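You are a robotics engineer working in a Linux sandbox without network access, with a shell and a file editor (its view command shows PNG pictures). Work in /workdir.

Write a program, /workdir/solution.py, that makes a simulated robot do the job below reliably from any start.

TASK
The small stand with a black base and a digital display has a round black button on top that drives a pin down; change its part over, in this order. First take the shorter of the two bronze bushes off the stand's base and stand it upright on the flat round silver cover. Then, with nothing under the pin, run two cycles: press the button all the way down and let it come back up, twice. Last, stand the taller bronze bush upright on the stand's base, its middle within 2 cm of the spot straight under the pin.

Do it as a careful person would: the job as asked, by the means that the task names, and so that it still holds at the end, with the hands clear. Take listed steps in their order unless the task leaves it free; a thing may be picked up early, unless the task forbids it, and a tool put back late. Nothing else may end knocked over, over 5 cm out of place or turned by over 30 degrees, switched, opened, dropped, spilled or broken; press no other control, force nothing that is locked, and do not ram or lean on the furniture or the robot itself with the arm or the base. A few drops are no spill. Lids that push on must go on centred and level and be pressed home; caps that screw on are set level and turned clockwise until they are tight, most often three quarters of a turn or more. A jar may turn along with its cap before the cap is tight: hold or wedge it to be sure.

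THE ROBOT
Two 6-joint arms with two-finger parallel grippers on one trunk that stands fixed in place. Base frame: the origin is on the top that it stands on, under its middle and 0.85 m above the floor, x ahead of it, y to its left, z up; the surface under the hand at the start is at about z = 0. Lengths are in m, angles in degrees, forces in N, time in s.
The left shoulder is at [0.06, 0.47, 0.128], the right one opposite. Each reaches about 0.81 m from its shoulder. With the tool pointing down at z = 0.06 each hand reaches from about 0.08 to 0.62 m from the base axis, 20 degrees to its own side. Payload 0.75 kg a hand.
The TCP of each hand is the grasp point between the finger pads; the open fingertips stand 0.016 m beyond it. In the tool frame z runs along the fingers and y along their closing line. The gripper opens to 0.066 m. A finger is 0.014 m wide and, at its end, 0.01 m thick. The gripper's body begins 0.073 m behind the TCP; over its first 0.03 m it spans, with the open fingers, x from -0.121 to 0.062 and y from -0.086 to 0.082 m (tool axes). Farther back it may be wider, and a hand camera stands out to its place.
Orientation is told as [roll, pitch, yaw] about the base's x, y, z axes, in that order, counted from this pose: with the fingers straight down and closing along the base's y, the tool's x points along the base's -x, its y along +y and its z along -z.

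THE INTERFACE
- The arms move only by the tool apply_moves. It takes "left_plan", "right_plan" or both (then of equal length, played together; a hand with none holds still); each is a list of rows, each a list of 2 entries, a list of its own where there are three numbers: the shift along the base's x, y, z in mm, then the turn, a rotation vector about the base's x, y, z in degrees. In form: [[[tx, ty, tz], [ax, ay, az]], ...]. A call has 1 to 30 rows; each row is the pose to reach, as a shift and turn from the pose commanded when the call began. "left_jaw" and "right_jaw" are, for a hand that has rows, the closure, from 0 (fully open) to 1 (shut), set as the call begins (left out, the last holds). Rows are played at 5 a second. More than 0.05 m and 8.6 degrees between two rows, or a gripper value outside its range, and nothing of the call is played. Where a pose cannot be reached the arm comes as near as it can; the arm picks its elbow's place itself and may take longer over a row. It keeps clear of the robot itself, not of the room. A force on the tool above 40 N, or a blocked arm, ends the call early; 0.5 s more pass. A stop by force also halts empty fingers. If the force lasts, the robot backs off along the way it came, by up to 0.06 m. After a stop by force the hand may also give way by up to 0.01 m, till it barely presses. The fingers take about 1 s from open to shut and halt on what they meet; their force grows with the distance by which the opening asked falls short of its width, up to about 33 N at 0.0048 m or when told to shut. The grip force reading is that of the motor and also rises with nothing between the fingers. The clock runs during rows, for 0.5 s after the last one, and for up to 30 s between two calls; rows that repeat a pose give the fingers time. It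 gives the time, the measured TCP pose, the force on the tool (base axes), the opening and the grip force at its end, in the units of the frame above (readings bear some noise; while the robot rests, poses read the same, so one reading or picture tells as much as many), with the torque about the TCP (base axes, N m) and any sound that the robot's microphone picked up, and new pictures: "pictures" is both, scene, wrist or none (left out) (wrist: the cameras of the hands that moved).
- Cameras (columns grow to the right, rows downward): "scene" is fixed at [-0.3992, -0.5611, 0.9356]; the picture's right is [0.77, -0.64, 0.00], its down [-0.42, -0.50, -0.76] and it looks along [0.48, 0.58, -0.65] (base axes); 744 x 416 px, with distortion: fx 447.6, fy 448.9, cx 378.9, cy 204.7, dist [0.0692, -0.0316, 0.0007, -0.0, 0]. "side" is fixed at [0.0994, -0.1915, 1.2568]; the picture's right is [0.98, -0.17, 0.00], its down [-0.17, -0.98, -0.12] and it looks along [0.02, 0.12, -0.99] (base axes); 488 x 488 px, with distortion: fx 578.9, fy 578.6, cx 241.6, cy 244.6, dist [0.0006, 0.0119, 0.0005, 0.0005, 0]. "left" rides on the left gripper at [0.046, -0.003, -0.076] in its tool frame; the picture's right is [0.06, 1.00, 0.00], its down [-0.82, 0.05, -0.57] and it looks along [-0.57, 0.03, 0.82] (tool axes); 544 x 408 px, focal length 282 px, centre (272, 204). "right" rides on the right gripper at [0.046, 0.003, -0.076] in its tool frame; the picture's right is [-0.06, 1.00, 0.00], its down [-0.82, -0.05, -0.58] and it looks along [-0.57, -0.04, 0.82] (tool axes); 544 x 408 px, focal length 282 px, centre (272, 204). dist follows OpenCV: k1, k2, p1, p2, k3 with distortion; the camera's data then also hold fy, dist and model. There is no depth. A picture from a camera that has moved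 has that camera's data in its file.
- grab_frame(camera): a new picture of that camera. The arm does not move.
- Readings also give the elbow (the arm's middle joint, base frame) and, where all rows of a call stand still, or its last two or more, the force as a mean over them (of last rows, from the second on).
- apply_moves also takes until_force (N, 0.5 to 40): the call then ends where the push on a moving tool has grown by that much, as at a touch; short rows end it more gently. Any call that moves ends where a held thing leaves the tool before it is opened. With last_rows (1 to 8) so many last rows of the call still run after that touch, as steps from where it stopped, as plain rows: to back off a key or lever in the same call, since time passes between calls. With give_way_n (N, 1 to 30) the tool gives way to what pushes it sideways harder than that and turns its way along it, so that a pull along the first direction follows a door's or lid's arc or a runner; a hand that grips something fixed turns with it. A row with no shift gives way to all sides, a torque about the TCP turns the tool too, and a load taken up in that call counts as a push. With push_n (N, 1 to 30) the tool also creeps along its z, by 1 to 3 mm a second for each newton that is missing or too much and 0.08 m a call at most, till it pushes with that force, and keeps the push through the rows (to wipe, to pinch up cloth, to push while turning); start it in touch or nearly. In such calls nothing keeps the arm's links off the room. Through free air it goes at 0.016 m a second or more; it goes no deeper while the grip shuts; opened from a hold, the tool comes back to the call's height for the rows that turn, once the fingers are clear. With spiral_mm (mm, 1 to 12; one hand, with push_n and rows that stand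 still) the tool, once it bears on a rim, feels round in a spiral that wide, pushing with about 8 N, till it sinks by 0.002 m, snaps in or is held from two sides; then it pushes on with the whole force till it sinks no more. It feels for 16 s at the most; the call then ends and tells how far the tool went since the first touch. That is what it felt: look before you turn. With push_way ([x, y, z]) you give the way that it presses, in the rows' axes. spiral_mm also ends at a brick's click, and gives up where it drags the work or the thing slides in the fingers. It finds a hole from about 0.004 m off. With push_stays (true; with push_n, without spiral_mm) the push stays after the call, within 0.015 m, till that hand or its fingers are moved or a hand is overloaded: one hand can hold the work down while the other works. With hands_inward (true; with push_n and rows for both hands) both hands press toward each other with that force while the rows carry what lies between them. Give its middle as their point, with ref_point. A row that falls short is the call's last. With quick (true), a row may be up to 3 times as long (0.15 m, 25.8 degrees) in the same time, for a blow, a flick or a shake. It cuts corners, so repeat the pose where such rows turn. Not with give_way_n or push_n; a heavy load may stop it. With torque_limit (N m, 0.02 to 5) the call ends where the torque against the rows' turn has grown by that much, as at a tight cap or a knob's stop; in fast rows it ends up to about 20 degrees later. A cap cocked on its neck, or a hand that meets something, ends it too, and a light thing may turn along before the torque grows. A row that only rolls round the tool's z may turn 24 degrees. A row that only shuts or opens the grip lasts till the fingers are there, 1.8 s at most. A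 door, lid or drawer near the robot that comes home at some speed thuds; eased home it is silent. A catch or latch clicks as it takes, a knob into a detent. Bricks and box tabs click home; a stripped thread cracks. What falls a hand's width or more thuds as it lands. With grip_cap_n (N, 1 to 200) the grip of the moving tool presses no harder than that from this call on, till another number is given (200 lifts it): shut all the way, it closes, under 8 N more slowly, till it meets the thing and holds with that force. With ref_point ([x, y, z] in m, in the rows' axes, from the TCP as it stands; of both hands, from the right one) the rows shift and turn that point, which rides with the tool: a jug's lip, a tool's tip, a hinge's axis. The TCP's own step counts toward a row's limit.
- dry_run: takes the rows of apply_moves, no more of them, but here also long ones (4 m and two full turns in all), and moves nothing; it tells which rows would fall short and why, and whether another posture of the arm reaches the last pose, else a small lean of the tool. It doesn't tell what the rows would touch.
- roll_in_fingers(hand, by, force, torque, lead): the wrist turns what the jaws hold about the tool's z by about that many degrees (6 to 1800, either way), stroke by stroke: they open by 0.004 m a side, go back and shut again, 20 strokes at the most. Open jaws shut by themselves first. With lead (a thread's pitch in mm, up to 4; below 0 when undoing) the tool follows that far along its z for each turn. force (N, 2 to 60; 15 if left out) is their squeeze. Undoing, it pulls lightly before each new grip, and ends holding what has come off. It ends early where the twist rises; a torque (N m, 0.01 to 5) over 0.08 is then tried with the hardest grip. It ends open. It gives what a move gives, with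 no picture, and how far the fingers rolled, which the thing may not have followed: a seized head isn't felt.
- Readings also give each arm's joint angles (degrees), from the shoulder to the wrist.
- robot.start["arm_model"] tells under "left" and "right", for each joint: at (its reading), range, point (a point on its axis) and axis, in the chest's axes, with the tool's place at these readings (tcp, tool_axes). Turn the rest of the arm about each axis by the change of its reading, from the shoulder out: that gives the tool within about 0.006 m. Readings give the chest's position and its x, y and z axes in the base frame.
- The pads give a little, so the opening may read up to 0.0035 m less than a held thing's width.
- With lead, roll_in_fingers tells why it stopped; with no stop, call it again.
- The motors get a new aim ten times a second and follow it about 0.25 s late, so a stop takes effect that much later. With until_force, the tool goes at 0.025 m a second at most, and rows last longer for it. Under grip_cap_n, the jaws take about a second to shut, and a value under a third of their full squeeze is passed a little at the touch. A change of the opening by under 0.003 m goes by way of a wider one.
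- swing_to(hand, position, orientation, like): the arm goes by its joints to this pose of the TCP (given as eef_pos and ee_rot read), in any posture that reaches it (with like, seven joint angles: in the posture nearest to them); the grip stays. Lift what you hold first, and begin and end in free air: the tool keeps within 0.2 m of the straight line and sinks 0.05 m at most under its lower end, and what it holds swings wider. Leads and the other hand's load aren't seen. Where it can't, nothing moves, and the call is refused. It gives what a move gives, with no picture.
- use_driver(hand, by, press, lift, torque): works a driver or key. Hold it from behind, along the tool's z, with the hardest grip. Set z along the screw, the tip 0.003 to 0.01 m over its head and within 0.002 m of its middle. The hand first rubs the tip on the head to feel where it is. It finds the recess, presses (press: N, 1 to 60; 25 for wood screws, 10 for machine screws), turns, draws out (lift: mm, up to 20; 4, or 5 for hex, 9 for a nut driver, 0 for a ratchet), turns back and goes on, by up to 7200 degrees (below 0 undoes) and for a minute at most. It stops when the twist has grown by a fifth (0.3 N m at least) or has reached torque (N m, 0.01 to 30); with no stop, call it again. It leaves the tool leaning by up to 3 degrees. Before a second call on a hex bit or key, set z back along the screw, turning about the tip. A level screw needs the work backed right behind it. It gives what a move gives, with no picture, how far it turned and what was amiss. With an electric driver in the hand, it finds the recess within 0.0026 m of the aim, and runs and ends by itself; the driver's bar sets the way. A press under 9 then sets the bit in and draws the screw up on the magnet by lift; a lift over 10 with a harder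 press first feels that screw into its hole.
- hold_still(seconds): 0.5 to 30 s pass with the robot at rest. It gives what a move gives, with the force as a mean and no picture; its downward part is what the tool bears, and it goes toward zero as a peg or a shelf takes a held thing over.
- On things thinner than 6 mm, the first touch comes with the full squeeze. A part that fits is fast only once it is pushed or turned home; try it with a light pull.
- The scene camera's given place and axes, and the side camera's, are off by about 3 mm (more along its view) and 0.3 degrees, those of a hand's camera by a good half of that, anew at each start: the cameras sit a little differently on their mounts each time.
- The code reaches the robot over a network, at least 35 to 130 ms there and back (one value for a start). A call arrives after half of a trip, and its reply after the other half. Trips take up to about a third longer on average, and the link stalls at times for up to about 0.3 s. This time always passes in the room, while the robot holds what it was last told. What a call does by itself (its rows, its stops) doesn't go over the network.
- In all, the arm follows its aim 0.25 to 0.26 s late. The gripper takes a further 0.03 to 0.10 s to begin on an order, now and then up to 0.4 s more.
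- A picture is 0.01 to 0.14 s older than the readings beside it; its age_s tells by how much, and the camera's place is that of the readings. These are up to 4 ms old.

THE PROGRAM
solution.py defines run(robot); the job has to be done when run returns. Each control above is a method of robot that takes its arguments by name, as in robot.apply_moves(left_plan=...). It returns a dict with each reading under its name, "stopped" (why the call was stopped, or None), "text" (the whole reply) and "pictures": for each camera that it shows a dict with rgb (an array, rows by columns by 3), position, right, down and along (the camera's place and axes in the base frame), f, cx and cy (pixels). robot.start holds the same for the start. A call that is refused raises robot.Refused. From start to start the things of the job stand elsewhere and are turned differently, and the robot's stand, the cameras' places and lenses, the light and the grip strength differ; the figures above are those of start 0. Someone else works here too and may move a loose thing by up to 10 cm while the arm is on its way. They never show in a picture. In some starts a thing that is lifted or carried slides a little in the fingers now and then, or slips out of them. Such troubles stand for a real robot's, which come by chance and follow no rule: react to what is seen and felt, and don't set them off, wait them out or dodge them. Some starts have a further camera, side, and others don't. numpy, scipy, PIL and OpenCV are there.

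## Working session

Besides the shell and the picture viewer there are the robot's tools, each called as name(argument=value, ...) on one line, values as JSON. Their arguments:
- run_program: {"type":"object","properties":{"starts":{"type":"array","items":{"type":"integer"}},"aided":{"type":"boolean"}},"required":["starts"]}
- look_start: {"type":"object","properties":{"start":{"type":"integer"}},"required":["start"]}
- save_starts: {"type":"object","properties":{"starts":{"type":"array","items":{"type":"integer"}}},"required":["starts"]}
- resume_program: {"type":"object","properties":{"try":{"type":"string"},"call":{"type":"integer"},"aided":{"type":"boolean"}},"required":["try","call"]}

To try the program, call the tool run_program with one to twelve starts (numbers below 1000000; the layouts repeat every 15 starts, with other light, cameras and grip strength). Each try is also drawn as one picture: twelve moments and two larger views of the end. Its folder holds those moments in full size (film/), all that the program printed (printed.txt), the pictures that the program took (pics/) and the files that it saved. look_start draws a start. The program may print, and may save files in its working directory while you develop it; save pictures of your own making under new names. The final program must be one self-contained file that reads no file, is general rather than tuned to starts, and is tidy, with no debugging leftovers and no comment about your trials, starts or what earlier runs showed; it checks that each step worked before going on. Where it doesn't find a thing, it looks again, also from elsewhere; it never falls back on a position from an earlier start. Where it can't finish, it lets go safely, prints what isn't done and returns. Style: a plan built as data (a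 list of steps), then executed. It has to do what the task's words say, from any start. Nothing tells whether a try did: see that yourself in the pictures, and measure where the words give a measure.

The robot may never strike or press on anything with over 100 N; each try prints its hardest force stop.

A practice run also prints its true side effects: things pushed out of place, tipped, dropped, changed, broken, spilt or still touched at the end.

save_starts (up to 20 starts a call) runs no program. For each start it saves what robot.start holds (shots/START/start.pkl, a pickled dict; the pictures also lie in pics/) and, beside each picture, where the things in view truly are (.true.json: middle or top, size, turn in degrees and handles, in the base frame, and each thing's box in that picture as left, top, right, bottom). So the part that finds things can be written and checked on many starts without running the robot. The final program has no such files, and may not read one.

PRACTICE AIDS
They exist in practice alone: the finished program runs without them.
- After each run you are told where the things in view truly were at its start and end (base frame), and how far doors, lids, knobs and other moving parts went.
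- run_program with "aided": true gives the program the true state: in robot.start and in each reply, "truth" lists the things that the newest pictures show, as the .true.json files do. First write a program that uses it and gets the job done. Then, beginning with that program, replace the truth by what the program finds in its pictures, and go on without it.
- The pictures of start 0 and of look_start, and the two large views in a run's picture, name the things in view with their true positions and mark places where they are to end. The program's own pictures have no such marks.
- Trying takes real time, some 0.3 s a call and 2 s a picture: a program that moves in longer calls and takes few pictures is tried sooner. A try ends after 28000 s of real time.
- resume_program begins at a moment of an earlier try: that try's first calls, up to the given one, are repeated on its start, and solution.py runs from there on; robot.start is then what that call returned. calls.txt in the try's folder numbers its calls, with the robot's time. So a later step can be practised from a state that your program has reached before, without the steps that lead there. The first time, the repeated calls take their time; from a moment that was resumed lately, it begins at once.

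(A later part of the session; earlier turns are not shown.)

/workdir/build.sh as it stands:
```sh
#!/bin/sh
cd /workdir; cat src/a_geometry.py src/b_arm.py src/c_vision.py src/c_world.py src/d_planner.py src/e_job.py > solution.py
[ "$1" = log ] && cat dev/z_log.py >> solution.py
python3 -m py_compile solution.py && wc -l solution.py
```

```bash
cd /workdir; cat src/e_job.py
```

```text
# ----------------------------------------------------------------------- job

# How far from the middle of its goal a bush may stand: just after it is set down, and at the end.
TOLERANCE = {"cover": (0.04, 0.05), "stand": (0.012, 0.02)}
WORDS = {"stand": "stand", "cover": "cover", "short": "shorter bush", "tall": "taller bush"}
Load = namedtuple("Load", "name grip hold")


class Job:
    """The robot at work: looking, moving bushes and pressing the button."""

    def __init__(self, robot):
        self.robot, self.world = robot, World()
        self.arms = [Arm(robot, side) for side in ("right", "left")]
        self.cameras = {name: None for name in ("scene", "side") if name in robot.start["pictures"]}
        self.arm = None          # the one that is out of its rest
        self.load = None         # the bush that it holds
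        self.aim = None          # the grasp or release under way
        self.failures = []       # those that went wrong
        self.goals = {}          # where the bushes taken up so far belong
        self.placed = set()      # those that the hand's camera saw standing there
        self.display = None      # how the display reads with the button up
        self.presses = 0         # those that reached the button's stop

    # looking

    def picture(self, camera):
        return self.robot.grab_frame(camera=camera)["pictures"][camera]

    def fixed_view(self, camera):
        first = self.cameras[camera] is None
        if first:
            self.cameras[camera] = Estimate(FIXED_CAMERA_DOUBT)
        view = View(self.picture(camera), self.cameras[camera])
        for arm in self.arms:
            view.blot_out(*arm.spheres(arm.joints(), arm.read("opening")))
        if self.load:
            view.blot_out((self.arm.pose() @ self.load.hold)[None, :3, 3], [0.035])
        if first:
            mast = fit(view, MAST, pose(), EXACT, 1, count=300, blur=4)
            if mast.score > 0.45 and mast.seen > 0.5 and np.linalg.norm(mast.step) < 2.5:
                view.learn(mast)
        return view

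    def hand_view(self):
        self.arm.drift()
        return View(self.picture(self.arm.side), self.arm.offsets, self.arm)

    def lookouts(self):
        """Views from elsewhere: the fixed ones with the arms out of the way, then the hands' own."""
        self.park()
        yield [self.fixed_view(camera) for camera in self.cameras]
        for posture, arm in itertools.product(Arm.LOOKOUTS, self.arms):
            self.unpark(arm, 1)
            arm.swing(posture[None])
            view = self.hand_view()
            mast = fit(view, MAST, pose(), EXACT, 1)
            if mast.score > 0.6 and mast.seen > 0.5:
                view.learn(mast)
            yield [view]

    def survey(self, *needed):
        """Bring the places of all things up to date, and make sure of the needed ones."""
        world, elsewhere = self.world, self.lookouts()
        names = [name for name in SHAPES if not (self.load and name == self.load.name)]
        views = [self.fixed_view(camera) for camera in self.cameras]
        while views:
            for name in names:
                if name == "stand" or "stand" in world.places:
                    world.locate(name, views)
            if "stand" in world.places and not world.neighbours:
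                world.note_neighbours(views)
            names = [name for name in names if name in world.lost]
            views = next(elsewhere, None) if world.lost & set(needed) and not self.load else None
        if world.lost & set(needed):
            raise Trouble("cannot see the " + " or the ".join(WORDS[name] for name in needed if name in world.lost))

    def measure_load(self, view):
        """See how the bush lies in the fingers; returns how far it has slid since the last look."""
        name, _, hold = self.load
        found = fit(view, SHAPES[name], self.arm.pose() @ hold, [0.003, 0.003, 0.007, 3, 3, 0], count=600, blur=10)
        if found.score < 0.4:
            return 0.0
        place = (np.linalg.inv(self.arm.pose()) @ found.frame)[:3, 3]
        self.load = self.load._replace(hold=pose(place, hold[:3, :3]))
        return np.linalg.norm(place - hold[:3, 3])

    def sight(self, view, name, doubts):
        """Fit a thing near where it was, with ever more doubt about it and the hand till it shows clearly."""
        held = [SHAPES[self.load.name][0].solid.moved(self.arm.pose() @ self.load.hold)] if self.load else []
        place, blockers, sightings = self.world.places[name], self.world.solids([name]) + held, []

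        def merit(sighting):
            return sighting.score * (sighting.seen > 0.25) - 0.05 * max(np.linalg.norm(sighting.step) - 2.5, 0)

        for shift, looseness in doubts:
            doubt = level_doubt(shift, 2000 * min(shift, 0.015) * (tilt(place) > 45))
            sightings.append(fit(view, SHAPES[name], place, doubt, looseness, blockers, 1500, 10))
            if merit(sightings[-1]) > 0.78 or (name == "stand" and sightings[-1].seen < 0.3):
                break
        if name != "stand" and max(map(merit, sightings)) < 0.65:
            sightings += self.world.search(name, view, blockers)
        return max(enumerate(sightings), key=lambda entry: merit(entry[1]) - 0.04 * min(entry[0], 2))[1]

    def look(self, *names, arrived=False):
        """Measure the hand, its load and the named things by the hand's camera; returns the view.

        When the hand has just arrived, the stand, wherever it shows, tells most about it.
        """
        view = self.hand_view()
        if self.load:
            self.measure_load(view)
        if arrived or "stand" in names:
            stand = self.sight(view, "stand", [(0, 1), (0, 1.7), (0, 2.8)])
            if stand.score > 0.62 and stand.seen > 0.4:
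                view.learn(stand)
            elif arrived and "stand" in names:
                raise Trouble("the stand is not where it was")
        for name in names:
            if name not in (None, "stand"):
                found = self.sight(view, name, [(0.008 if arrived else 0.004, 1), (0.015, 1.7), (0.04, 1)])
                if found.score > (0.7 if name == "cover" else 0.5) and found.seen > 0.25:
                    view.learn(found)
                    self.world.places[name] = found.frame
                elif name == "cover":        # it shows better from above
                    self.survey(name)
                else:
                    self.world.lost.add(name)
                    raise Trouble(f"the {WORDS[name]} is not where it was")
        return view

    # getting about

    def obstacles(self, *without):
        feet = [post(*arm.shoulder[:2], height, radius) for arm in self.arms
                for height, radius in (((0, 0.02), 0.11), ((0, 0.075), 0.065))]
        return [BENCH, *feet, *self.world.neighbours, *self.world.solids(without)]

    def load_spheres(self):
        return load_spheres(self.load.name, self.load.hold) if self.load else None

    def travel(self, lane):
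        """Go to the first posture of a lane, if the robot can follow all of it; else return False."""
        arm = self.arm
        if arm.ease(lane) > 0:
            for path in itertools.islice(routes(arm, arm.aimed, lane[0], self.obstacles(), self.load_spheres()), 4):
                if arm.may_follow(np.vstack([path, lane])):
                    arm.follow(path[1:])
                    arm.take_stock()
                    return True
        return False

    def approach(self, lane):
        """The same for a lane of waypoints."""
        return self.travel(self.arm.solve(densify(lane)))

    def park(self):
        """Take the working arm back to its rest, high over its own side of the bench."""
        arm = self.arm
        if arm:
            if not self.travel(arm.hub()[None]):
                raise Trouble(f"the {arm.side} arm finds no way back")
            arm.swing(Arm.REST)
            arm.parked, self.arm = True, None

    def unpark(self, planned, bend):
        arm = next(arm for arm in self.arms if arm.side == planned.side)
        if arm is not self.arm or arm.bend != bend:
            self.park()
            self.arm, arm.parked = arm, False
            arm.swing(Arm.REST)
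            if bend < 0:
                arm.swing(Arm.READY)

    def recover(self):
        """After trouble: note a bush that has slipped out, and draw the hand into free air."""
        arm = self.arm
        if self.aim is not None:
            self.failures.append(self.aim)
        self.aim = None
        if not arm:
            return
        arm.send([[[0, 0, 0], [0, 0, 0]]])
        if self.load and not arm.holds():
            self.world.places[self.load.name] = self.world.rested(self.load.name, arm.pose()[:3, 3])
            self.world.lost.add(self.load.name)
            self.load = None
        if not self.load:
            arm.set_jaws(max(arm.read("opening"), PINCH.opening))
        arm.offsets.loosen(Arm.DRIFT)
        start, solids, load = arm.way(), self.obstacles(), self.load_spheres()
        ends = [withdrawn(start, 0.09)] + [shifted(start, np.copysign(back, start[4]), up)
                                           for back in (0.06, 0.09, 0.03, 0) for up in (0.04, 0.02, 0.07, 0.005)]
        rooms = [sum(clearance(arm, [start + share * (end - start), end], solids, load) for share in (0.2, 0.5, 1))
                 for end in ends]
        if clearance(arm, [start], solids, load) < 0.8:
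            arm.go(ends[int(np.argmax(rooms))], step=0.01)

    # moving a bush

    def targets(self, name, goal):
        """Poses in which a bush would stand on its goal, the middle first."""
        if goal is None or goal in self.world.lost:
            return []
        offsets = [np.zeros(3), *(0.025 * turn(2, np.arange(0, 360, 60))[..., 0] if goal == "cover" else [])]
        return [self.world.rested(name, self.world.places[goal][:3, 3] + offset) for offset in offsets]

    def stopovers(self, name, origin, targets):
        """Poses on the bench or the stand's base where a bush may wait for a new grip, the nearest first."""
        stand = self.world.places["stand"]
        grid = np.mgrid[0.04:stand[0, 3] - 0.09:0.04, -0.36:0.37:0.04, 0.03:0.04].reshape(3, -1).T
        free = np.min([solid.distance(grid) for solid in self.obstacles(name)[1:]], 0) > 0.045
        points = [*grid[free], *carry(stand, np.array([(-0.04, -0.05, 0), (-0.04, 0, 0), (-0.04, 0.05, 0)]))]
        frames = [self.world.rested(name, point) for point in points]
        return sorted(frames, key=lambda frame: sum(apart(frame, end) for end in [origin, *targets[:1]]))[:32]

    def legs(self, name, goal):
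        """Ways to bring a bush to its goal, or nearer to it."""
        arms = [arm.imagined(bend) for bend in (-1, 1) for arm in sorted(self.arms, key=lambda arm: arm.parked)]
        grips = [Grip(arm, name, style, lean) for style in (FIRM, PINCH) for lean in style.leans for arm in arms]
        start, targets = None if self.load else self.world.places[name], self.targets(name, goal)
        stopovers = self.stopovers(name, self.arm.pose() if self.load else start, targets)
        planner = Planner(self.obstacles(name), self.failures)
        return planner.legs([self.load.grip] if self.load else grips, start, targets, grips, stopovers)

    def fetch(self, name, goal):
        """Go to a bush with a grip that will serve to bring it on, and pick it up."""
        for _, grip, pick, put, _ in itertools.islice(self.legs(name, goal), 24):
            ends = grip.arm.solve([grip.loaded_lane(way)[0] for way in (pick, put)])
            onward = routes(grip.arm, *ends, self.obstacles(name), load_spheres(name, grip.hold()))
            if next(onward, None) is not None:
                self.unpark(grip.arm, grip.arm.bend)
                self.arm.set_jaws(OPEN)
                if self.approach(grip.open_lane(pick)):
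                    return self.pick(grip._replace(arm=self.arm), pick)
        raise Trouble(f"there is no way to take the {WORDS[name]}")

    def pick(self, grip, way):
        (arm, name, style, _), world = grip, self.world
        planned_room = grip.room(way, self.obstacles(name))

        def aim(arrived=False):
            self.look(name, arrived=arrived)
            fresh = min(grip.ways(world.places[name]), key=lambda other: abs(wrap(other[3] - way[3])))
            if abs(fresh[4] - way[4]) > 1 or np.linalg.norm(fresh[:3] - way[:3]) > 0.035:
                raise Trouble(f"the {WORDS[name]} lies otherwise than planned")
            if grip.room(fresh, self.obstacles(name)) < min(0.4, planned_room - 0.12):
                raise Trouble(f"there is no room to take the {WORDS[name]} this way")
            self.aim = fresh
            return fresh

        near = grip.open_lane(aim(arrived=True))[1]
        arm.set_jaws(style.opening)
        arm.go(near, step=0.008)
        arm.creep(withdrawn(aim(), 0.01))
        self.placed.discard(name)
        for may_regrip in (style is FIRM, style is FIRM, False):
            arm.creep(aim())
            arm.set_jaws(0)
            if not arm.holds():
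                raise Trouble(f"the fingers did not close on the {WORDS[name]}")
            self.load, place = Load(name, grip, grip.hold()), world.places.pop(name)
            arm.go(grip.loaded_lane(self.aim)[2], step=0.004)
            if self.measure_load(self.hand_view()) < 0.007 or not may_regrip:
                break
            print(f"the {WORDS[name]} slid in the fingers; gripping it anew")
            self.set_down(place, *self.aim[3:])
        arm.go(*grip.loaded_lane(self.aim)[1::-1], step=0.012)
        self.aim = None

    def set_down(self, target, heading, lean):
        """Lower the held bush from just above its target until it stands, and let go."""
        name, grip, hold = self.load
        if abs(self.arm.lower(holding_way(target, hold, heading, lean), 0.0035)) > 0.014:
            raise Trouble(f"the {WORDS[name]} did not come to rest where it should")
        self.world.places[name] = target
        self.load = None
        self.arm.set_jaws(grip.style.opening)

    def deliver(self, goal):
        """Carry the held bush to its goal, or to a stopover, and stand it there."""
        name, grip, hold = self.load
        for leg in itertools.islice(self.legs(name, goal), 24):
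            if self.approach(grip.loaded_lane(holding_way(leg.target, hold, *leg.put[3:]))):
                final = any(np.allclose(leg.target, target) for target in self.targets(name, goal))
                return self.put(goal if final else None, leg.target, leg.put)
        raise Trouble(f"there is no way to set the {WORDS[name]} down")

    def put(self, goal, target, way):
        arm, world, (name, grip, _) = self.arm, self.world, self.load
        self.aim, planned = way, world.places.get(goal)
        for stage in (1, 2):
            self.look(goal, arrived=stage == 1)
            if goal and apart(world.places[goal], planned) > 0.03:
                raise Trouble(f"the {goal} has moved")
            spot = world.rested(name, target[:3, 3] + (world.places[goal] - planned)[:3, 3]) if goal else target
            arm.go(grip.loaded_lane(holding_way(spot, self.load.hold, *way[3:]))[stage], step=0.008)
        self.look()
        self.set_down(spot, *way[3:])
        arm.go(*grip.open_lane(np.r_[arm.way()[:3], way[3:]])[1::-1], step=0.012)
        arm.set_jaws(OPEN)
        self.aim = None
        self.look(name, goal, arrived=True)
        if goal:
            if not self.stands_on(name, goal, TOLERANCE[goal][0]):
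                raise Trouble(f"the {WORDS[name]} does not stand where it should")
            self.placed.add(name)

    def stands_on(self, name, goal, tolerance):
        place = self.world.places[name]
        return tilt(place) < 10 and apart(place, self.world.places[goal]) <= tolerance

    def move(self, name, goal):
        """One stage of standing a bush on its goal; returns whether it now stands there."""
        self.goals[name] = goal
        if self.load:
            self.survey()
            self.deliver(goal)
        else:
            self.survey(*SHAPES if not self.world.places else (name, goal))
            self.fetch(name, goal)
        return name in self.placed

    def in_order(self):
        """Whether the bushes placed so far are still there; if not, work on the first that isn't."""
        if not self.load:
            self.survey(*SHAPES)
            self.placed = {name for name in self.placed
                           if self.stands_on(name, self.goals[name], TOLERANCE[self.goals[name]][1])}
        astray = [self.load.name] if self.load else [name for name in self.goals if name not in self.placed]
        if astray:
            self.move(astray[0], self.goals[astray[0]])
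        return not astray

    # pressing the button

    def read_display(self):
        """The display's face, as the hand's camera sees it from in front of the stand."""
        view = self.look("stand", arrived=True)
        grid = np.mgrid[0:1, -0.85:0.85:48j, -0.75:0.75:16j].reshape(3, -1).T * DISPLAY.half
        face = view.sample(view.pixels(carry(self.world.places["stand"] @ DISPLAY.frame, grid))[None], LIGHT)
        return cv2.GaussianBlur(face.reshape(48, 16), (0, 0), 0.8).ravel()

    def face_button(self):
        """Bring a hand in front of the button; returns its heading."""
        stand, solids, options = self.world.places["stand"], self.obstacles("pin", "button"), []
        for arm, heading in itertools.product([arm.imagined(-1) for arm in self.arms], range(-40, 41, 10)):
            room = clearance(arm, press_lane(stand, heading), solids)
            if room > 0.3:
                options.append((room - abs(heading) / 200 - 0.3 * arm.parked, arm, heading))
        for _, arm, heading in sorted(options, key=lambda option: -option[0])[:6]:
            self.unpark(arm, -1)
            self.arm.set_jaws(OPEN)
            if self.approach(press_lane(stand, heading)):
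                return heading
        raise Trouble("there is no way to the button")

    def press(self, lane):
        """From in front of the button, press it down to its stop and come back."""
        arm, (away, behind, above, pressed) = self.arm, lane
        arm.set_jaws(0)
        arm.go(behind, above, step=0.012)
        arm.creep(above)
        try:
            stop = arm.lower(pressed, 0.006)
            if abs(stop) > 0.009:
                raise Trouble(f"the finger came to rest {stop:+.3f} m from the button's stop")
            self.presses += 1
        finally:
            arm.go(above, step=0.012)
            arm.go(behind, away)
        arm.set_jaws(OPEN)

    def cycle(self, number):
        """With nothing under the pin, press the button and see that it comes back up."""
        if not self.in_order():
            return False
        stand = self.world.places["stand"]
        for name in BUSH_HEIGHT:
            if apart(self.world.places[name], stand) < 0.055:
                raise Trouble(f"the {WORDS[name]} is under the pin")
        lane = press_lane(stand, self.face_button())
        if self.presses < number:
            self.display = self.read_display()
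            self.press(lane)
        for _ in range(3):
            if np.corrcoef(self.display, self.read_display())[0, 1] > 0.75:
                return True
            self.robot.hold_still(seconds=1.5)
        raise Trouble("the display does not show that the button came back up")

    # ending

    def finish(self):
        """With the hands clear, see that both bushes stand where they belong."""
        if len(self.placed) == len(self.goals):
            self.park()
        return self.in_order() and not self.arm

    def let_go(self):
        """Stand a held bush on the bench and take the arm away."""
        if self.load:
            self.deliver(None)
        self.park()
        return True

    def attempt(self, action, *arguments, troubles=8):
        """Repeat an action until it tells that it is done, recovering from trouble on the way."""
        for _ in range(4 * troubles):
            try:
                if action(self, *arguments):
                    return True
            except (Trouble, self.robot.Refused) as trouble:
                print("Trouble:", trouble)
                troubles -= 1
                try:
                    self.recover()
                except (Trouble, self.robot.Refused) as trouble:
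                    print("Trouble:", trouble)
                if not troubles:
                    break
        return False


Step = namedtuple("Step", "words action arguments")
PLAN = [
    Step("stand the shorter bush on the cover", Job.move, ("short", "cover")),
    Step("run the first cycle", Job.cycle, (1,)),
    Step("run the second cycle", Job.cycle, (2,)),
    Step("stand the taller bush under the pin", Job.move, ("tall", "stand")),
    Step("clear the hands and check both bushes", Job.finish, ()),
]


def run(robot):
    job = Job(robot)
    for index, step in enumerate(PLAN):
        if not job.attempt(step.action, *step.arguments):
            job.attempt(Job.let_go, troubles=3)
            print("Not done:", "; ".join(step.words for step in PLAN[index:]))
            return
        print("Done:", step.words)
```

```bash
cd /workdir; cat dev/z_log.py dev/t_sim.py dev/t_mc.py dev/sum.py dev/sub.py dev/vis.py; ls runs | tail
```

```text
# ---- development logging (not part of the final program)
import pickle as _pk, time as _tm, traceback as _tb
np.set_printoptions(suppress=True, linewidth=200, precision=3)
_L, _T, _S = [], open("log.txt", "w"), dict(pic=None, truth={}, job=None, n=0)
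def _w(*a): print(*a, file=_T, flush=True)
def _step(E): return np.r_[E[:3, 3] * 1000, Rotation.from_matrix(E[:3, :3]).as_rotvec(degrees=True)].round(1)
def _see(r):
    for t in r.get("truth", []) or []:
        n = t["name"]
        if n == "bronze bush": _S["truth"]["tall" if max(t["size"]) > .045 else "short"] = np.array(t["centre"])
        if n == "bearing cover": _S["truth"]["cover"] = np.r_[t["centre"][:2], 0]
        if n == "gauge table": _S["truth"]["stand"] = np.r_[t["top"][:2], 0]
def _picture(self, camera):
    r = self.robot.grab_frame(camera=camera); _see(r); _S["n"] += 1
    _S["pic"] = r["pictures"][camera]
    _L.append(dict(n=_S["n"], cam=camera, pic=_S["pic"], truth=dict(_S["truth"]), places=dict(self.world.places), fits=[],
                   reads=[{k: v for k, v in a.reading.items() if k not in ("pictures", "text", "truth", "arm_model")} for a in self.arms],
                   offsets=[a.offsets.value for a in self.arms], load=self.load and (self.load.name, self.load.hold)))
    _w("pic", _S["n"], camera, "t=%.1f" % r.get("time_s", -1))
    return _S["pic"]
Job.picture = _picture
_fit = fit
def fit(view, parts, frame, doubt, looseness=0.0, blockers=(), count=1500, blur=8):
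    f = _fit(view, parts, frame, doubt, looseness, blockers, count, blur)
    name = next((k for k, v in SHAPES.items() if v is parts), parts[0].name)
    tr = _S["truth"].get(name)
    if view.carrier or f.score > .3:
        _w("   fit %-6s %s sc %.2f seen %.2f" % (name, "W" if view.carrier else "F", f.score, f.seen), "at", f.frame[:3, 3], "d", ((f.frame - frame)[:3, 3] * 1000).round(1),
           "tilt %.0f" % tilt(f.frame), *(("step %.1f" % np.linalg.norm(f.step),) if looseness else ()), *(("ERR", ((f.frame[:3, 3] - tr) * 1000).round(1)) if tr is not None else ()))
    e = next((e for e in _L[::-1] if e["n"] == view._n), _L[-1])
    e["fits"].append(dict(name=name, frame0=frame, doubt=doubt, looseness=looseness, blockers=[tuple(b) for b in blockers], count=count, blur=blur, view=view.frame,
                               value=view.errors.value, root=view.errors.root, carrier=view.carrier and view.carrier.side, fit=tuple(f)))
    return f
_vinit = View.__init__
def _vi(self, *a, **k):
    _vinit(self, *a, **k); self._n = _S["n"]
View.__init__ = _vi
class _Robot:
    def __init__(self, r): self._r = r
    def __getattr__(self, n): return getattr(self._r, n)
    def dry_run(self, **k):
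        try: r = self._r.dry_run(**k)
        except self._r.Refused as e:
            _w(" dry REFUSED", str(e)[:300]); raise
        if "short" in r["text"]: _w(" dry", r["text"][:400].replace("\n", " "))
        return r
    def swing_to(self, **k):
        try: return self._r.swing_to(**k)
        except self._r.Refused as e:
            _w(" swing REFUSED", str(e)[:300]); raise
    def apply_moves(self, **k):
        r = self._r.apply_moves(**k)
        if r["stopped"]: _w(" STOPPED", r["stopped"], r["text"][:300].replace("\n", " "))
        return r
def _wrap(cls, name, before=None, after=None):
    old = getattr(cls, name)
    def new(self, *a, **k):
        if before: _w(before(self, *a, **k))
        r = old(self, *a, **k)
        if after: _w(after(self, r, *a, **k))
        return r
    setattr(cls, name, new)
_wrap(Arm, "go", after=lambda s, r, *a, **k: " go %s %s miss %s F %s t=%.1f" % (s.side[0], a[-1], (r * 1000).round(1), s.read("ft_force"), s.reading["time_s"]))
_wrap(Arm, "swing", after=lambda s, r, *a: " swing %s %s" % (s.side[0], s.joints()))
_wrap(Arm, "set_jaws", after=lambda s, r, *a: " grip %s %s -> %s" % (s.side[0], a[0], s.read("opening")))
_wrap(Arm, "lower", after=lambda s, r, *a: " lower -> %.1f" % (r * 1000))
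_wrap(Job, "travel", after=lambda s, r, *a: " travel %s %s F %s t=%.1f" % (r, s.arm.joints(), s.arm.read("ft_force"), s.arm.reading["time_s"]))
_wrap(Arm, "may_follow", after=lambda s, r, *a: " may_go %s" % r)
_wrap(Job, "look", before=lambda s, *a, **k: "LOOK %s %s" % (a, k), after=lambda s, r, *a, **k: "   offsets %s" % s.arm.offsets.value.round(1))
_wrap(Job, "survey", before=lambda s, *a: "SURVEY", after=lambda s, r, *a: "   places %s lost %s" % ({k: v[:3, 3] for k, v in s.world.places.items()}, s.world.lost))
_wrap(Job, "pick", before=lambda s, g, w: "PICK %s %s%s r%.2f %s" % (g.name, g.arm.side, "*" * (g.style is PINCH), g.room(w, s.obstacles(g.name)), w))
_wrap(Job, "put", before=lambda s, g, t, w: "PUT %s %s" % (g, w))
_wrap(Job, "press", before=lambda s, l: "PRESS %s" % l[-1])
_wrap(Job, "recover", before=lambda s: "RECOVER " + _tb.format_exc().strip().splitlines()[-1])
_wrap(Job, "measure_load", after=lambda s, r, v: "   hold %s slid %.1f tilt %.1f" % ((s.load.hold[:3, 3] * 1000).round(1), r * 1000, tilt(s.arm.pose() @ s.load.hold)))
_wrap(Job, "read_display", after=lambda s, r: "   display %.2f" % (np.corrcoef(r, s.display)[0, 1] if s.display is not None else 9))
_run = run
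def run(robot):
    _see(robot.start)
    try: _run(_Robot(robot))
    finally: _pk.dump(dict(log=_L, start={k: v for k, v in robot.start.items() if k != "pictures"}), open("log.pkl", "wb"))
# offline kinematic run of the whole plan with true places
exec(open('dev/vis.py').read())
ring=[.325,.225,.325,.325,.425,.325,.425,.475,.425,.225,.375,.325,.425,.325,.225]
class Refused(Exception): pass
def setread(a,q,opening=None):
    r=dict(a.reading); P=a.forward(q)[2]
    r[a.side+'_joint angles']=np.insert(q*a.mirror,2,0); r[a.side+'_eef_pos']=P[:3,3]
    r[a.side+'_ee_rot']=Rotation.from_matrix(P[:3,:3]@a.FINGERS_DOWN).as_euler('xyz',degrees=True)
    if opening is not None: r[a.side+'_opening']=opening
    r['stopped']=None; a.reading=r
LOG=[]
def send(a,rows,**o):
    op=None
    if a.side+'_jaw' in o: op=max(OPEN*(1-o[a.side+'_jaw']),.039)
    setread(a,a.aimed,op)
Arm.send=send
def swing(a,ps):
    q=ps[0]*a.mirror*1.; setread(a,q); a.bend=int(np.sign(q[4])); a.aimed=q; LOG.append('swing %s%+d'%(a.side[0],a.bend))
Arm.swing=swing
Arm.lower=lambda a,way,f:(a.go(way),0)[1]
Job.survey=lambda j,*n:None
Job.look=lambda j,*a,**k:None
Job.measure_load=lambda j,v:0
Job.picture=lambda j,c:None
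Job.read_display=lambda j:np.arange(5.)
Job.hand_view=lambda j:None
def wrapf(name,f):
    old=getattr(Job,name)
    def g(j,*a): LOG.append(f(j,*a)); return old(j,*a)
    setattr(Job,name,g)
ROOM=[]
def _r(x): ROOM.append(float(x)); return x
wrapf('pick',lambda j,g,w:'PICK%s %s %s lean%d h%d r%.2f'%('*'*(g.style is PINCH),g.name,g.arm.side[0],w[4],w[3],_r(g.room(w,j.obstacles(g.name)))))
wrapf('put',lambda j,g,t,w:'PUT %s %s h%d r%.2f'%(g,t[:2,3].round(2) if g!='stand' else '',w[3],_r(j.load.grip.room(w,j.obstacles()))))
wrapf('press',lambda j,l:'PRESS %s h%d'%(j.arm.side[0],l[0][3]))
def make(s,move=None):
    st,T=load(s)
    rb=types.SimpleNamespace(start=st,Refused=Refused,dry_run=lambda **k:{'text':''},hold_still=lambda **k:0)
    j=Job(rb); W=j.world; W.lost=set()
    W.places['stand']=pose([*T['gauge table']['top'][:2],0]); W.places['cover']=pose([*T['bearing cover']['centre'][:2],0])
    for n in('short','tall'): W.places[n]=pose(T[n]['centre'])
    x,y=W.places['stand'][:2,3]; edge=max(ring[s%15]-.238-.036,y+.078)
    W.neighbours=[g.moved(pose((.208,ring[s%15]-.238,0))) for g in GEAR]+[box((x - 0.15, 1), (-1, y - 0.2), (0, 0.062))]
    return j
def play(j):
    LOG.clear(); ROOM.clear(); t=time.process_time(); ok=True
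    for step in PLAN:
        if not j.attempt(step.action,*step.arguments,troubles=2): ok=False; break
    return ok,time.process_time()-t
if __name__=='__main__' and len(sys.argv)>1:
  for s in eval(sys.argv[1]):
    ok,t=play(make(s)); print(s,ok,'%.1fs'%t,' | '.join(l for l in LOG if l[:2] not in('sw','PR')),flush=True)
exec(open('dev/t_sim.py').read().replace("if __name__=='__main__' and len(sys.argv)>1:","if 0:"))
import io,contextlib
what=sys.argv[1]; lying=len(sys.argv)>3
for seed in eval(sys.argv[2]):
    rng=np.random.default_rng(seed); s=seed%15; j=make(s); W=j.world
    if what=='tall': W.places['short']=W.rested('short',W.places['cover'][:3,3]); j.placed={'short'}; j.goals={'short':'cover'}
    P=W.places[what]; R=.07 if what=='cover' else .0195 if not lying else .03
    while True:
        a=rng.uniform(0,6.283); p=P[:3,3]+rng.uniform(.05 if not lying else 0,.1)*np.r_[np.cos(a),np.sin(a),0]
        ringp=p+(R+.003)*turn(2,np.arange(0,360,20))[...,0]; ringp[:,2]=W.support(p)+.005
        if all(W.support(q)==W.support(P[:3,3]) or what=='cover' for q in ringp) and min(x.distance(ringp).min() for x in j.obstacles(what)[1:])>.001 and p[0]-R>-.08 and min(x.distance(p) for x in j.obstacles(what)[1:])>0: break
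    W.places[what]=pose(p) if not lying else W.rested(what,p,rng.uniform(0,180))
    LOG.clear(); ROOM.clear(); t=time.process_time(); step=PLAN[3 if what=='tall' else 0]; buf=io.StringIO()
    with contextlib.redirect_stdout(buf): ok=j.attempt(step.action,*step.arguments,troubles=2)
    d=p-W.places['stand'][:3,3]*(what=='short')
    print(seed,s,'OK' if ok else 'FAIL','%.0fs'%(time.process_time()-t),(d[:2]*1000).round(),'min %.2f'%min(ROOM,default=0),'|',' '.join(l.replace('PICK','').replace(what+' ','').replace('lean','').replace('PUT ','>').replace('0.','.') for l in LOG if l[:2]=='PI' or l[:8]=='PUT None'),buf.getvalue().split('\n')[0],flush=True)
# compact summary of run logs: sum.py prefix
import sys,glob,re
for d in sorted(glob.glob('runs/'+sys.argv[1]+'*')):
    out=[]; cur=None
    try: lines=open(d+'/log.txt').read().splitlines()
    except: continue
    best={}
    def flush():
        global best
        if best: out.append('['+cur+':'+' '.join('%s%.2f%s'%(k[:2],v[0],v[1]) for k,v in best.items())+']')
        best={}
    for l in lines:
        t=l.split()
        if t[0]=='pic': flush(); cur=t[1]
        elif t[0]=='fit' and t[2]=='W':
            sc=float(t[4]); m=re.search(r'ERR \[(.*)\]',l); e=''
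            if m and t[1]!='stand' and len(sys.argv)>2: e='(%s)'%','.join('%.0f'%float(x) for x in m.group(1).split())
            if float(t[6])>.2 and (t[1] not in best or sc>best[t[1]][0]): best[t[1]]=(sc,e)
        elif t[0] in('PICK','PUT','PRESS','RECOVER'): flush(); out.append('\n  '+(l[:90] if t[0]=='RECOVER' else ' '.join(t[:4] if t[0]=='PICK' else t[:2] if t[0]=='PUT' else t[:1])+' h%s l%s'%tuple(l.strip('] ').split()[-2:])))
        elif t[0] in('lower','display'): flush(); out.append(t[0][:4]+t[-1])
        elif t[0]=='hold' and float(t[-3])>3: flush(); out.append('SLID'+t[-3])
        elif t[0]=='may_go' and t[1]=='False': flush(); out.append('NOGO')
    flush(); print(d[5:],' '.join(out).replace(' 0.',' .').replace('st0.','st.').replace('sh0.','sh.').replace('ta0.','ta.').replace('co0.','co.'))
def sub(path, pairs):
    s=open(path).read()
    for a,b in pairs:
        if isinstance(a,tuple):
            i=s.index(a[0]); j=s.index(a[1],i); s=s[:i]+b+s[j:]
        else:
            assert s.count(a)>=1,(path,a); s=s.replace(a,b)
    open(path,'w').write(s)
import sys,pickle,types,time,glob,os; sys.path.insert(0,'dev')
exec(''.join(open(f'src/{f}.py').read() for f in('a_geometry','b_arm','c_vision','c_world','d_planner','e_job')))
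from geo import load
np.set_printoptions(suppress=True,linewidth=200,precision=3)
_st=load(0)[0]
def arms_for(read,st=None):
    rb=types.SimpleNamespace(start=st or _st); A=[Arm(rb,x) for x in('right','left')]
    for a in A: a.reading=read
    return A
def draw(im,view,name,frame,blockers=[],col=(0,0,255),k=1):
    cam=view.frame; pts,out,tone,w,_=view.outline(SHAPES[name],frame,blockers,cam,5)
    if len(pts):
        px=view.pixels(carry(frame,pts),cam)
        for p,s in zip(px,view.shows(px)):
            if s: cv2.circle(im,(int((p[0]+.5)*k*16-8),int((p[1]+.5)*k*16-8)),16,col,-1,cv2.LINE_AA,4)
def canvas(pic,view,k=1):
    im=pic['rgb'][...,::-1].copy(); c,_=cv2.findContours(1-view.free,cv2.RETR_LIST,cv2.CHAIN_APPROX_NONE); cv2.drawContours(im,c,-1,(255,255,0),1)
    return cv2.resize(im,None,fx=k,fy=k,interpolation=cv2.INTER_LINEAR)
def sheet(ims,cols,out='/tmp/m.png',sc=1):
    h=max(i.shape[0] for i in ims); w=max(i.shape[1] for i in ims)
    ims=[cv2.copyMakeBorder(i,0,h-i.shape[0],0,w-i.shape[1],0) for i in ims]
    while len(ims)%cols: ims.append(ims[0]*0)
    im=np.vstack([np.hstack(ims[i:i+cols]) for i in range(0,len(ims),cols)])
    cv2.imwrite(out,cv2.resize(im,None,fx=sc,fy=sc,interpolation=cv2.INTER_AREA))
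def step_of(E): return np.r_[E[:3,3]*1000,Rotation.from_matrix(E[:3,:3]).as_rotvec(degrees=True)]
013_start14
013_start2
013_start3
013_start9
014_start13
015_start4
016_start14
016_start2
016_start6
016_start9
```

```bash
cd /workdir; export OMP_NUM_THREADS=1; (timeout 560 python3 dev/t_mc.py tall "range(30)" > /tmp/mc_tall.txt 2>&1 &) ; timeout 560 python3 dev/t_mc.py cover "range(30)" > /tmp/mc_cover.txt 2>&1; sleep 5; cat /tmp/mc_tall.txt /tmp/mc_cover.txt | cut -c1-170
```

```text
0 0 OK 4s [118.  87.] min 0.84 |  l 63 h-40 r1.00 
1 1 OK 4s [  38. -106.] min 0.84 |  r 63 h60 r1.00 
2 2 OK 5s [168. -24.] min 0.85 |  r 63 h60 r1.00 
3 3 OK 5s [114. 169.] min 0.85 |  l 63 h-10 r1.00 
4 4 OK 5s [ 162. -100.] min 0.77 |  r 63 h20 r.77 
5 5 OK 5s [182. -90.] min 0.85 |  r 63 h20 r1.00 
6 6 OK 5s [-11. 149.] min 0.85 |  l 63 h-30 r1.00 
7 7 OK 5s [127.  27.] min 0.84 |  l 63 h-70 r.86 
8 8 OK 5s [ 119. -106.] min 0.85 |  r 63 h30 r.97 
9 9 OK 4s [ 171. -116.] min 0.50 |  r 63 h100 r.50 
10 10 OK 5s [ 110. -117.] min 0.85 |  r 63 h20 r1.00 
11 11 OK 5s [115. -36.] min 0.84 |  r 63 h100 r1.00 
12 12 OK 6s [ 98. 146.] min 0.73 |  l 63 h-10 r1.00 
13 13 OK 5s [100. 159.] min 0.85 |  l 63 h-10 r1.00 
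14 14 OK 6s [ 194. -120.] min 0.80 |  r 55 h10 r.80 >None [ .29 -.18] h0 r1.00  r 63 h0 r1.00 
15 0 OK 6s [ 40. 117.] min 0.85 |  l 63 h-20 r1.00 
16 1 OK 5s [  70. -128.] min 0.84 |  r 63 h20 r1.00 
17 2 OK 4s [ 206. -137.] min 0.85 |  r 63 h0 r.97 
18 3 OK 7s [ -8. 188.] min 0.85 |  l 63 h-30 r1.00 
19 4 OK 5s [ 83. -22.] min 0.51 |  l 63 h-170 r.51 
20 5 OK 7s [137.  67.] min 0.85 |  r 10 h20 r.93 >None [.2 . ] h60 r1.00  r 63 h60 r.88 
21 6 OK 4s [70. 86.] min 0.74 |  l 63 h-60 r.74 
22 7 OK 6s [ 77. 132.] min 0.85 |  l 63 h-20 r1.00 
23 8 OK 4s [  43. -132.] min 0.85 |  r 63 h20 r.96 
24 9 OK 10s [93. -7.] min 0.80 |  r 10 h140 r.80 >None [ .16 -.28] h120 r1.00  r 63 h10 r.81 
25 10 OK 4s [ 79. -59.] min 0.84 |  r 63 h120 r1.00 
26 11 OK 8s [94. -2.] min 0.85 |  r 30 h160 r1.00 >None [ .2  -.04] h90 r.86  r 63 h40 r1.00 
27 12 OK 11s [ 77. -13.] min 0.70 | * l 66 h-175 r.81 
28 13 OK 4s [143. 141.] min 0.69 |  l 63 h0 r.69 
29 14 OK 4s [ 98. -69.] min 0.77 |  r 63 h50 r.77 
0 0 OK 9s [  -6. -232.] min 0.77 |  short r 63 h0 r.79 
1 1 OK 8s [ 125. -217.] min 0.79 |  short r 63 h0 r.79 
2 2 OK 8s [  88. -179.] min 0.79 |  short r 63 h0 r.79 
3 3 OK 9s [ 170. -139.] min 0.79 |  short r 63 h0 r.79 
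4 4 OK 7s [ 108. -249.] min 0.79 |  short r 63 h0 r.79 
5 5 OK 7s [ 113. -214.] min 0.79 |  short r 63 h0 r.79 
6 6 OK 13s [104.  82.] min 0.79 |  short r 63 h10 r.79 
7 7 OK 8s [  26. -242.] min 0.79 |  short r 63 h0 r.79 
8 8 OK 8s [  -2. -163.] min 0.79 |  short r 63 h0 r.79 
9 9 OK 8s [ 132. -233.] min 0.79 |  short r 63 h0 r.79 
10 10 OK 6s [ 125. -287.] min 0.79 |  short r 63 h0 r.79 
11 11 OK 7s [ 118. -235.] min 0.79 |  short r 63 h0 r.79 
12 12 OK 9s [  87. -110.] min 0.79 |  short r 63 h0 r.79 
13 13 OK 9s [  70. -166.] min 0.79 |  short r 63 h0 r.79 
14 14 OK 7s [ 142. -277.] min 0.79 |  short r 63 h0 r.79 
15 0 OK 10s [   3. -269.] min 0.68 |  short r 63 h-10 r.79 
16 1 OK 7s [ 186. -205.] min 0.79 |  short r 63 h0 r.79 
17 2 OK 6s [ 126. -292.] min 0.79 |  short r 63 h0 r.79 
18 3 OK 8s [  48. -120.] min 0.79 |  short r 63 h0 r.79 
19 4 OK 8s [ 154. -154.] min 0.79 |  short r 63 h0 r.79 
20 5 OK 9s [  34. -165.] min 0.79 |  short r 63 h0 r.79 
21 6 OK 9s [167. -47.] min 0.79 |  short l 63 h0 r.79 
22 7 OK 8s [  53. -130.] min 0.79 |  short r 63 h0 r.79 
23 8 OK 8s [  82. -211.] min 0.79 |  short r 63 h0 r.79 
24 9 OK 8s [  21. -220.] min 0.79 |  short r 63 h0 r.79 
25 10 OK 8s [  94. -229.] min 0.79 |  short r 63 h0 r.79 
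26 11 OK 8s [   4. -286.] min 0.78 |  short r 63 h0 r.79 
27 12 OK 8s [  44. -227.] min 0.79 |  short r 63 h0 r.79 
28 13 OK 8s [ 113. -184.] min 0.79 |  short r 63 h0 r.79 
29 14 OK 7s [ 181. -195.] min 0.79 |  short r 63 h0 r.79 
```

```bash
cd /workdir; ./build.sh log
```

```text
1509 solution.py
```

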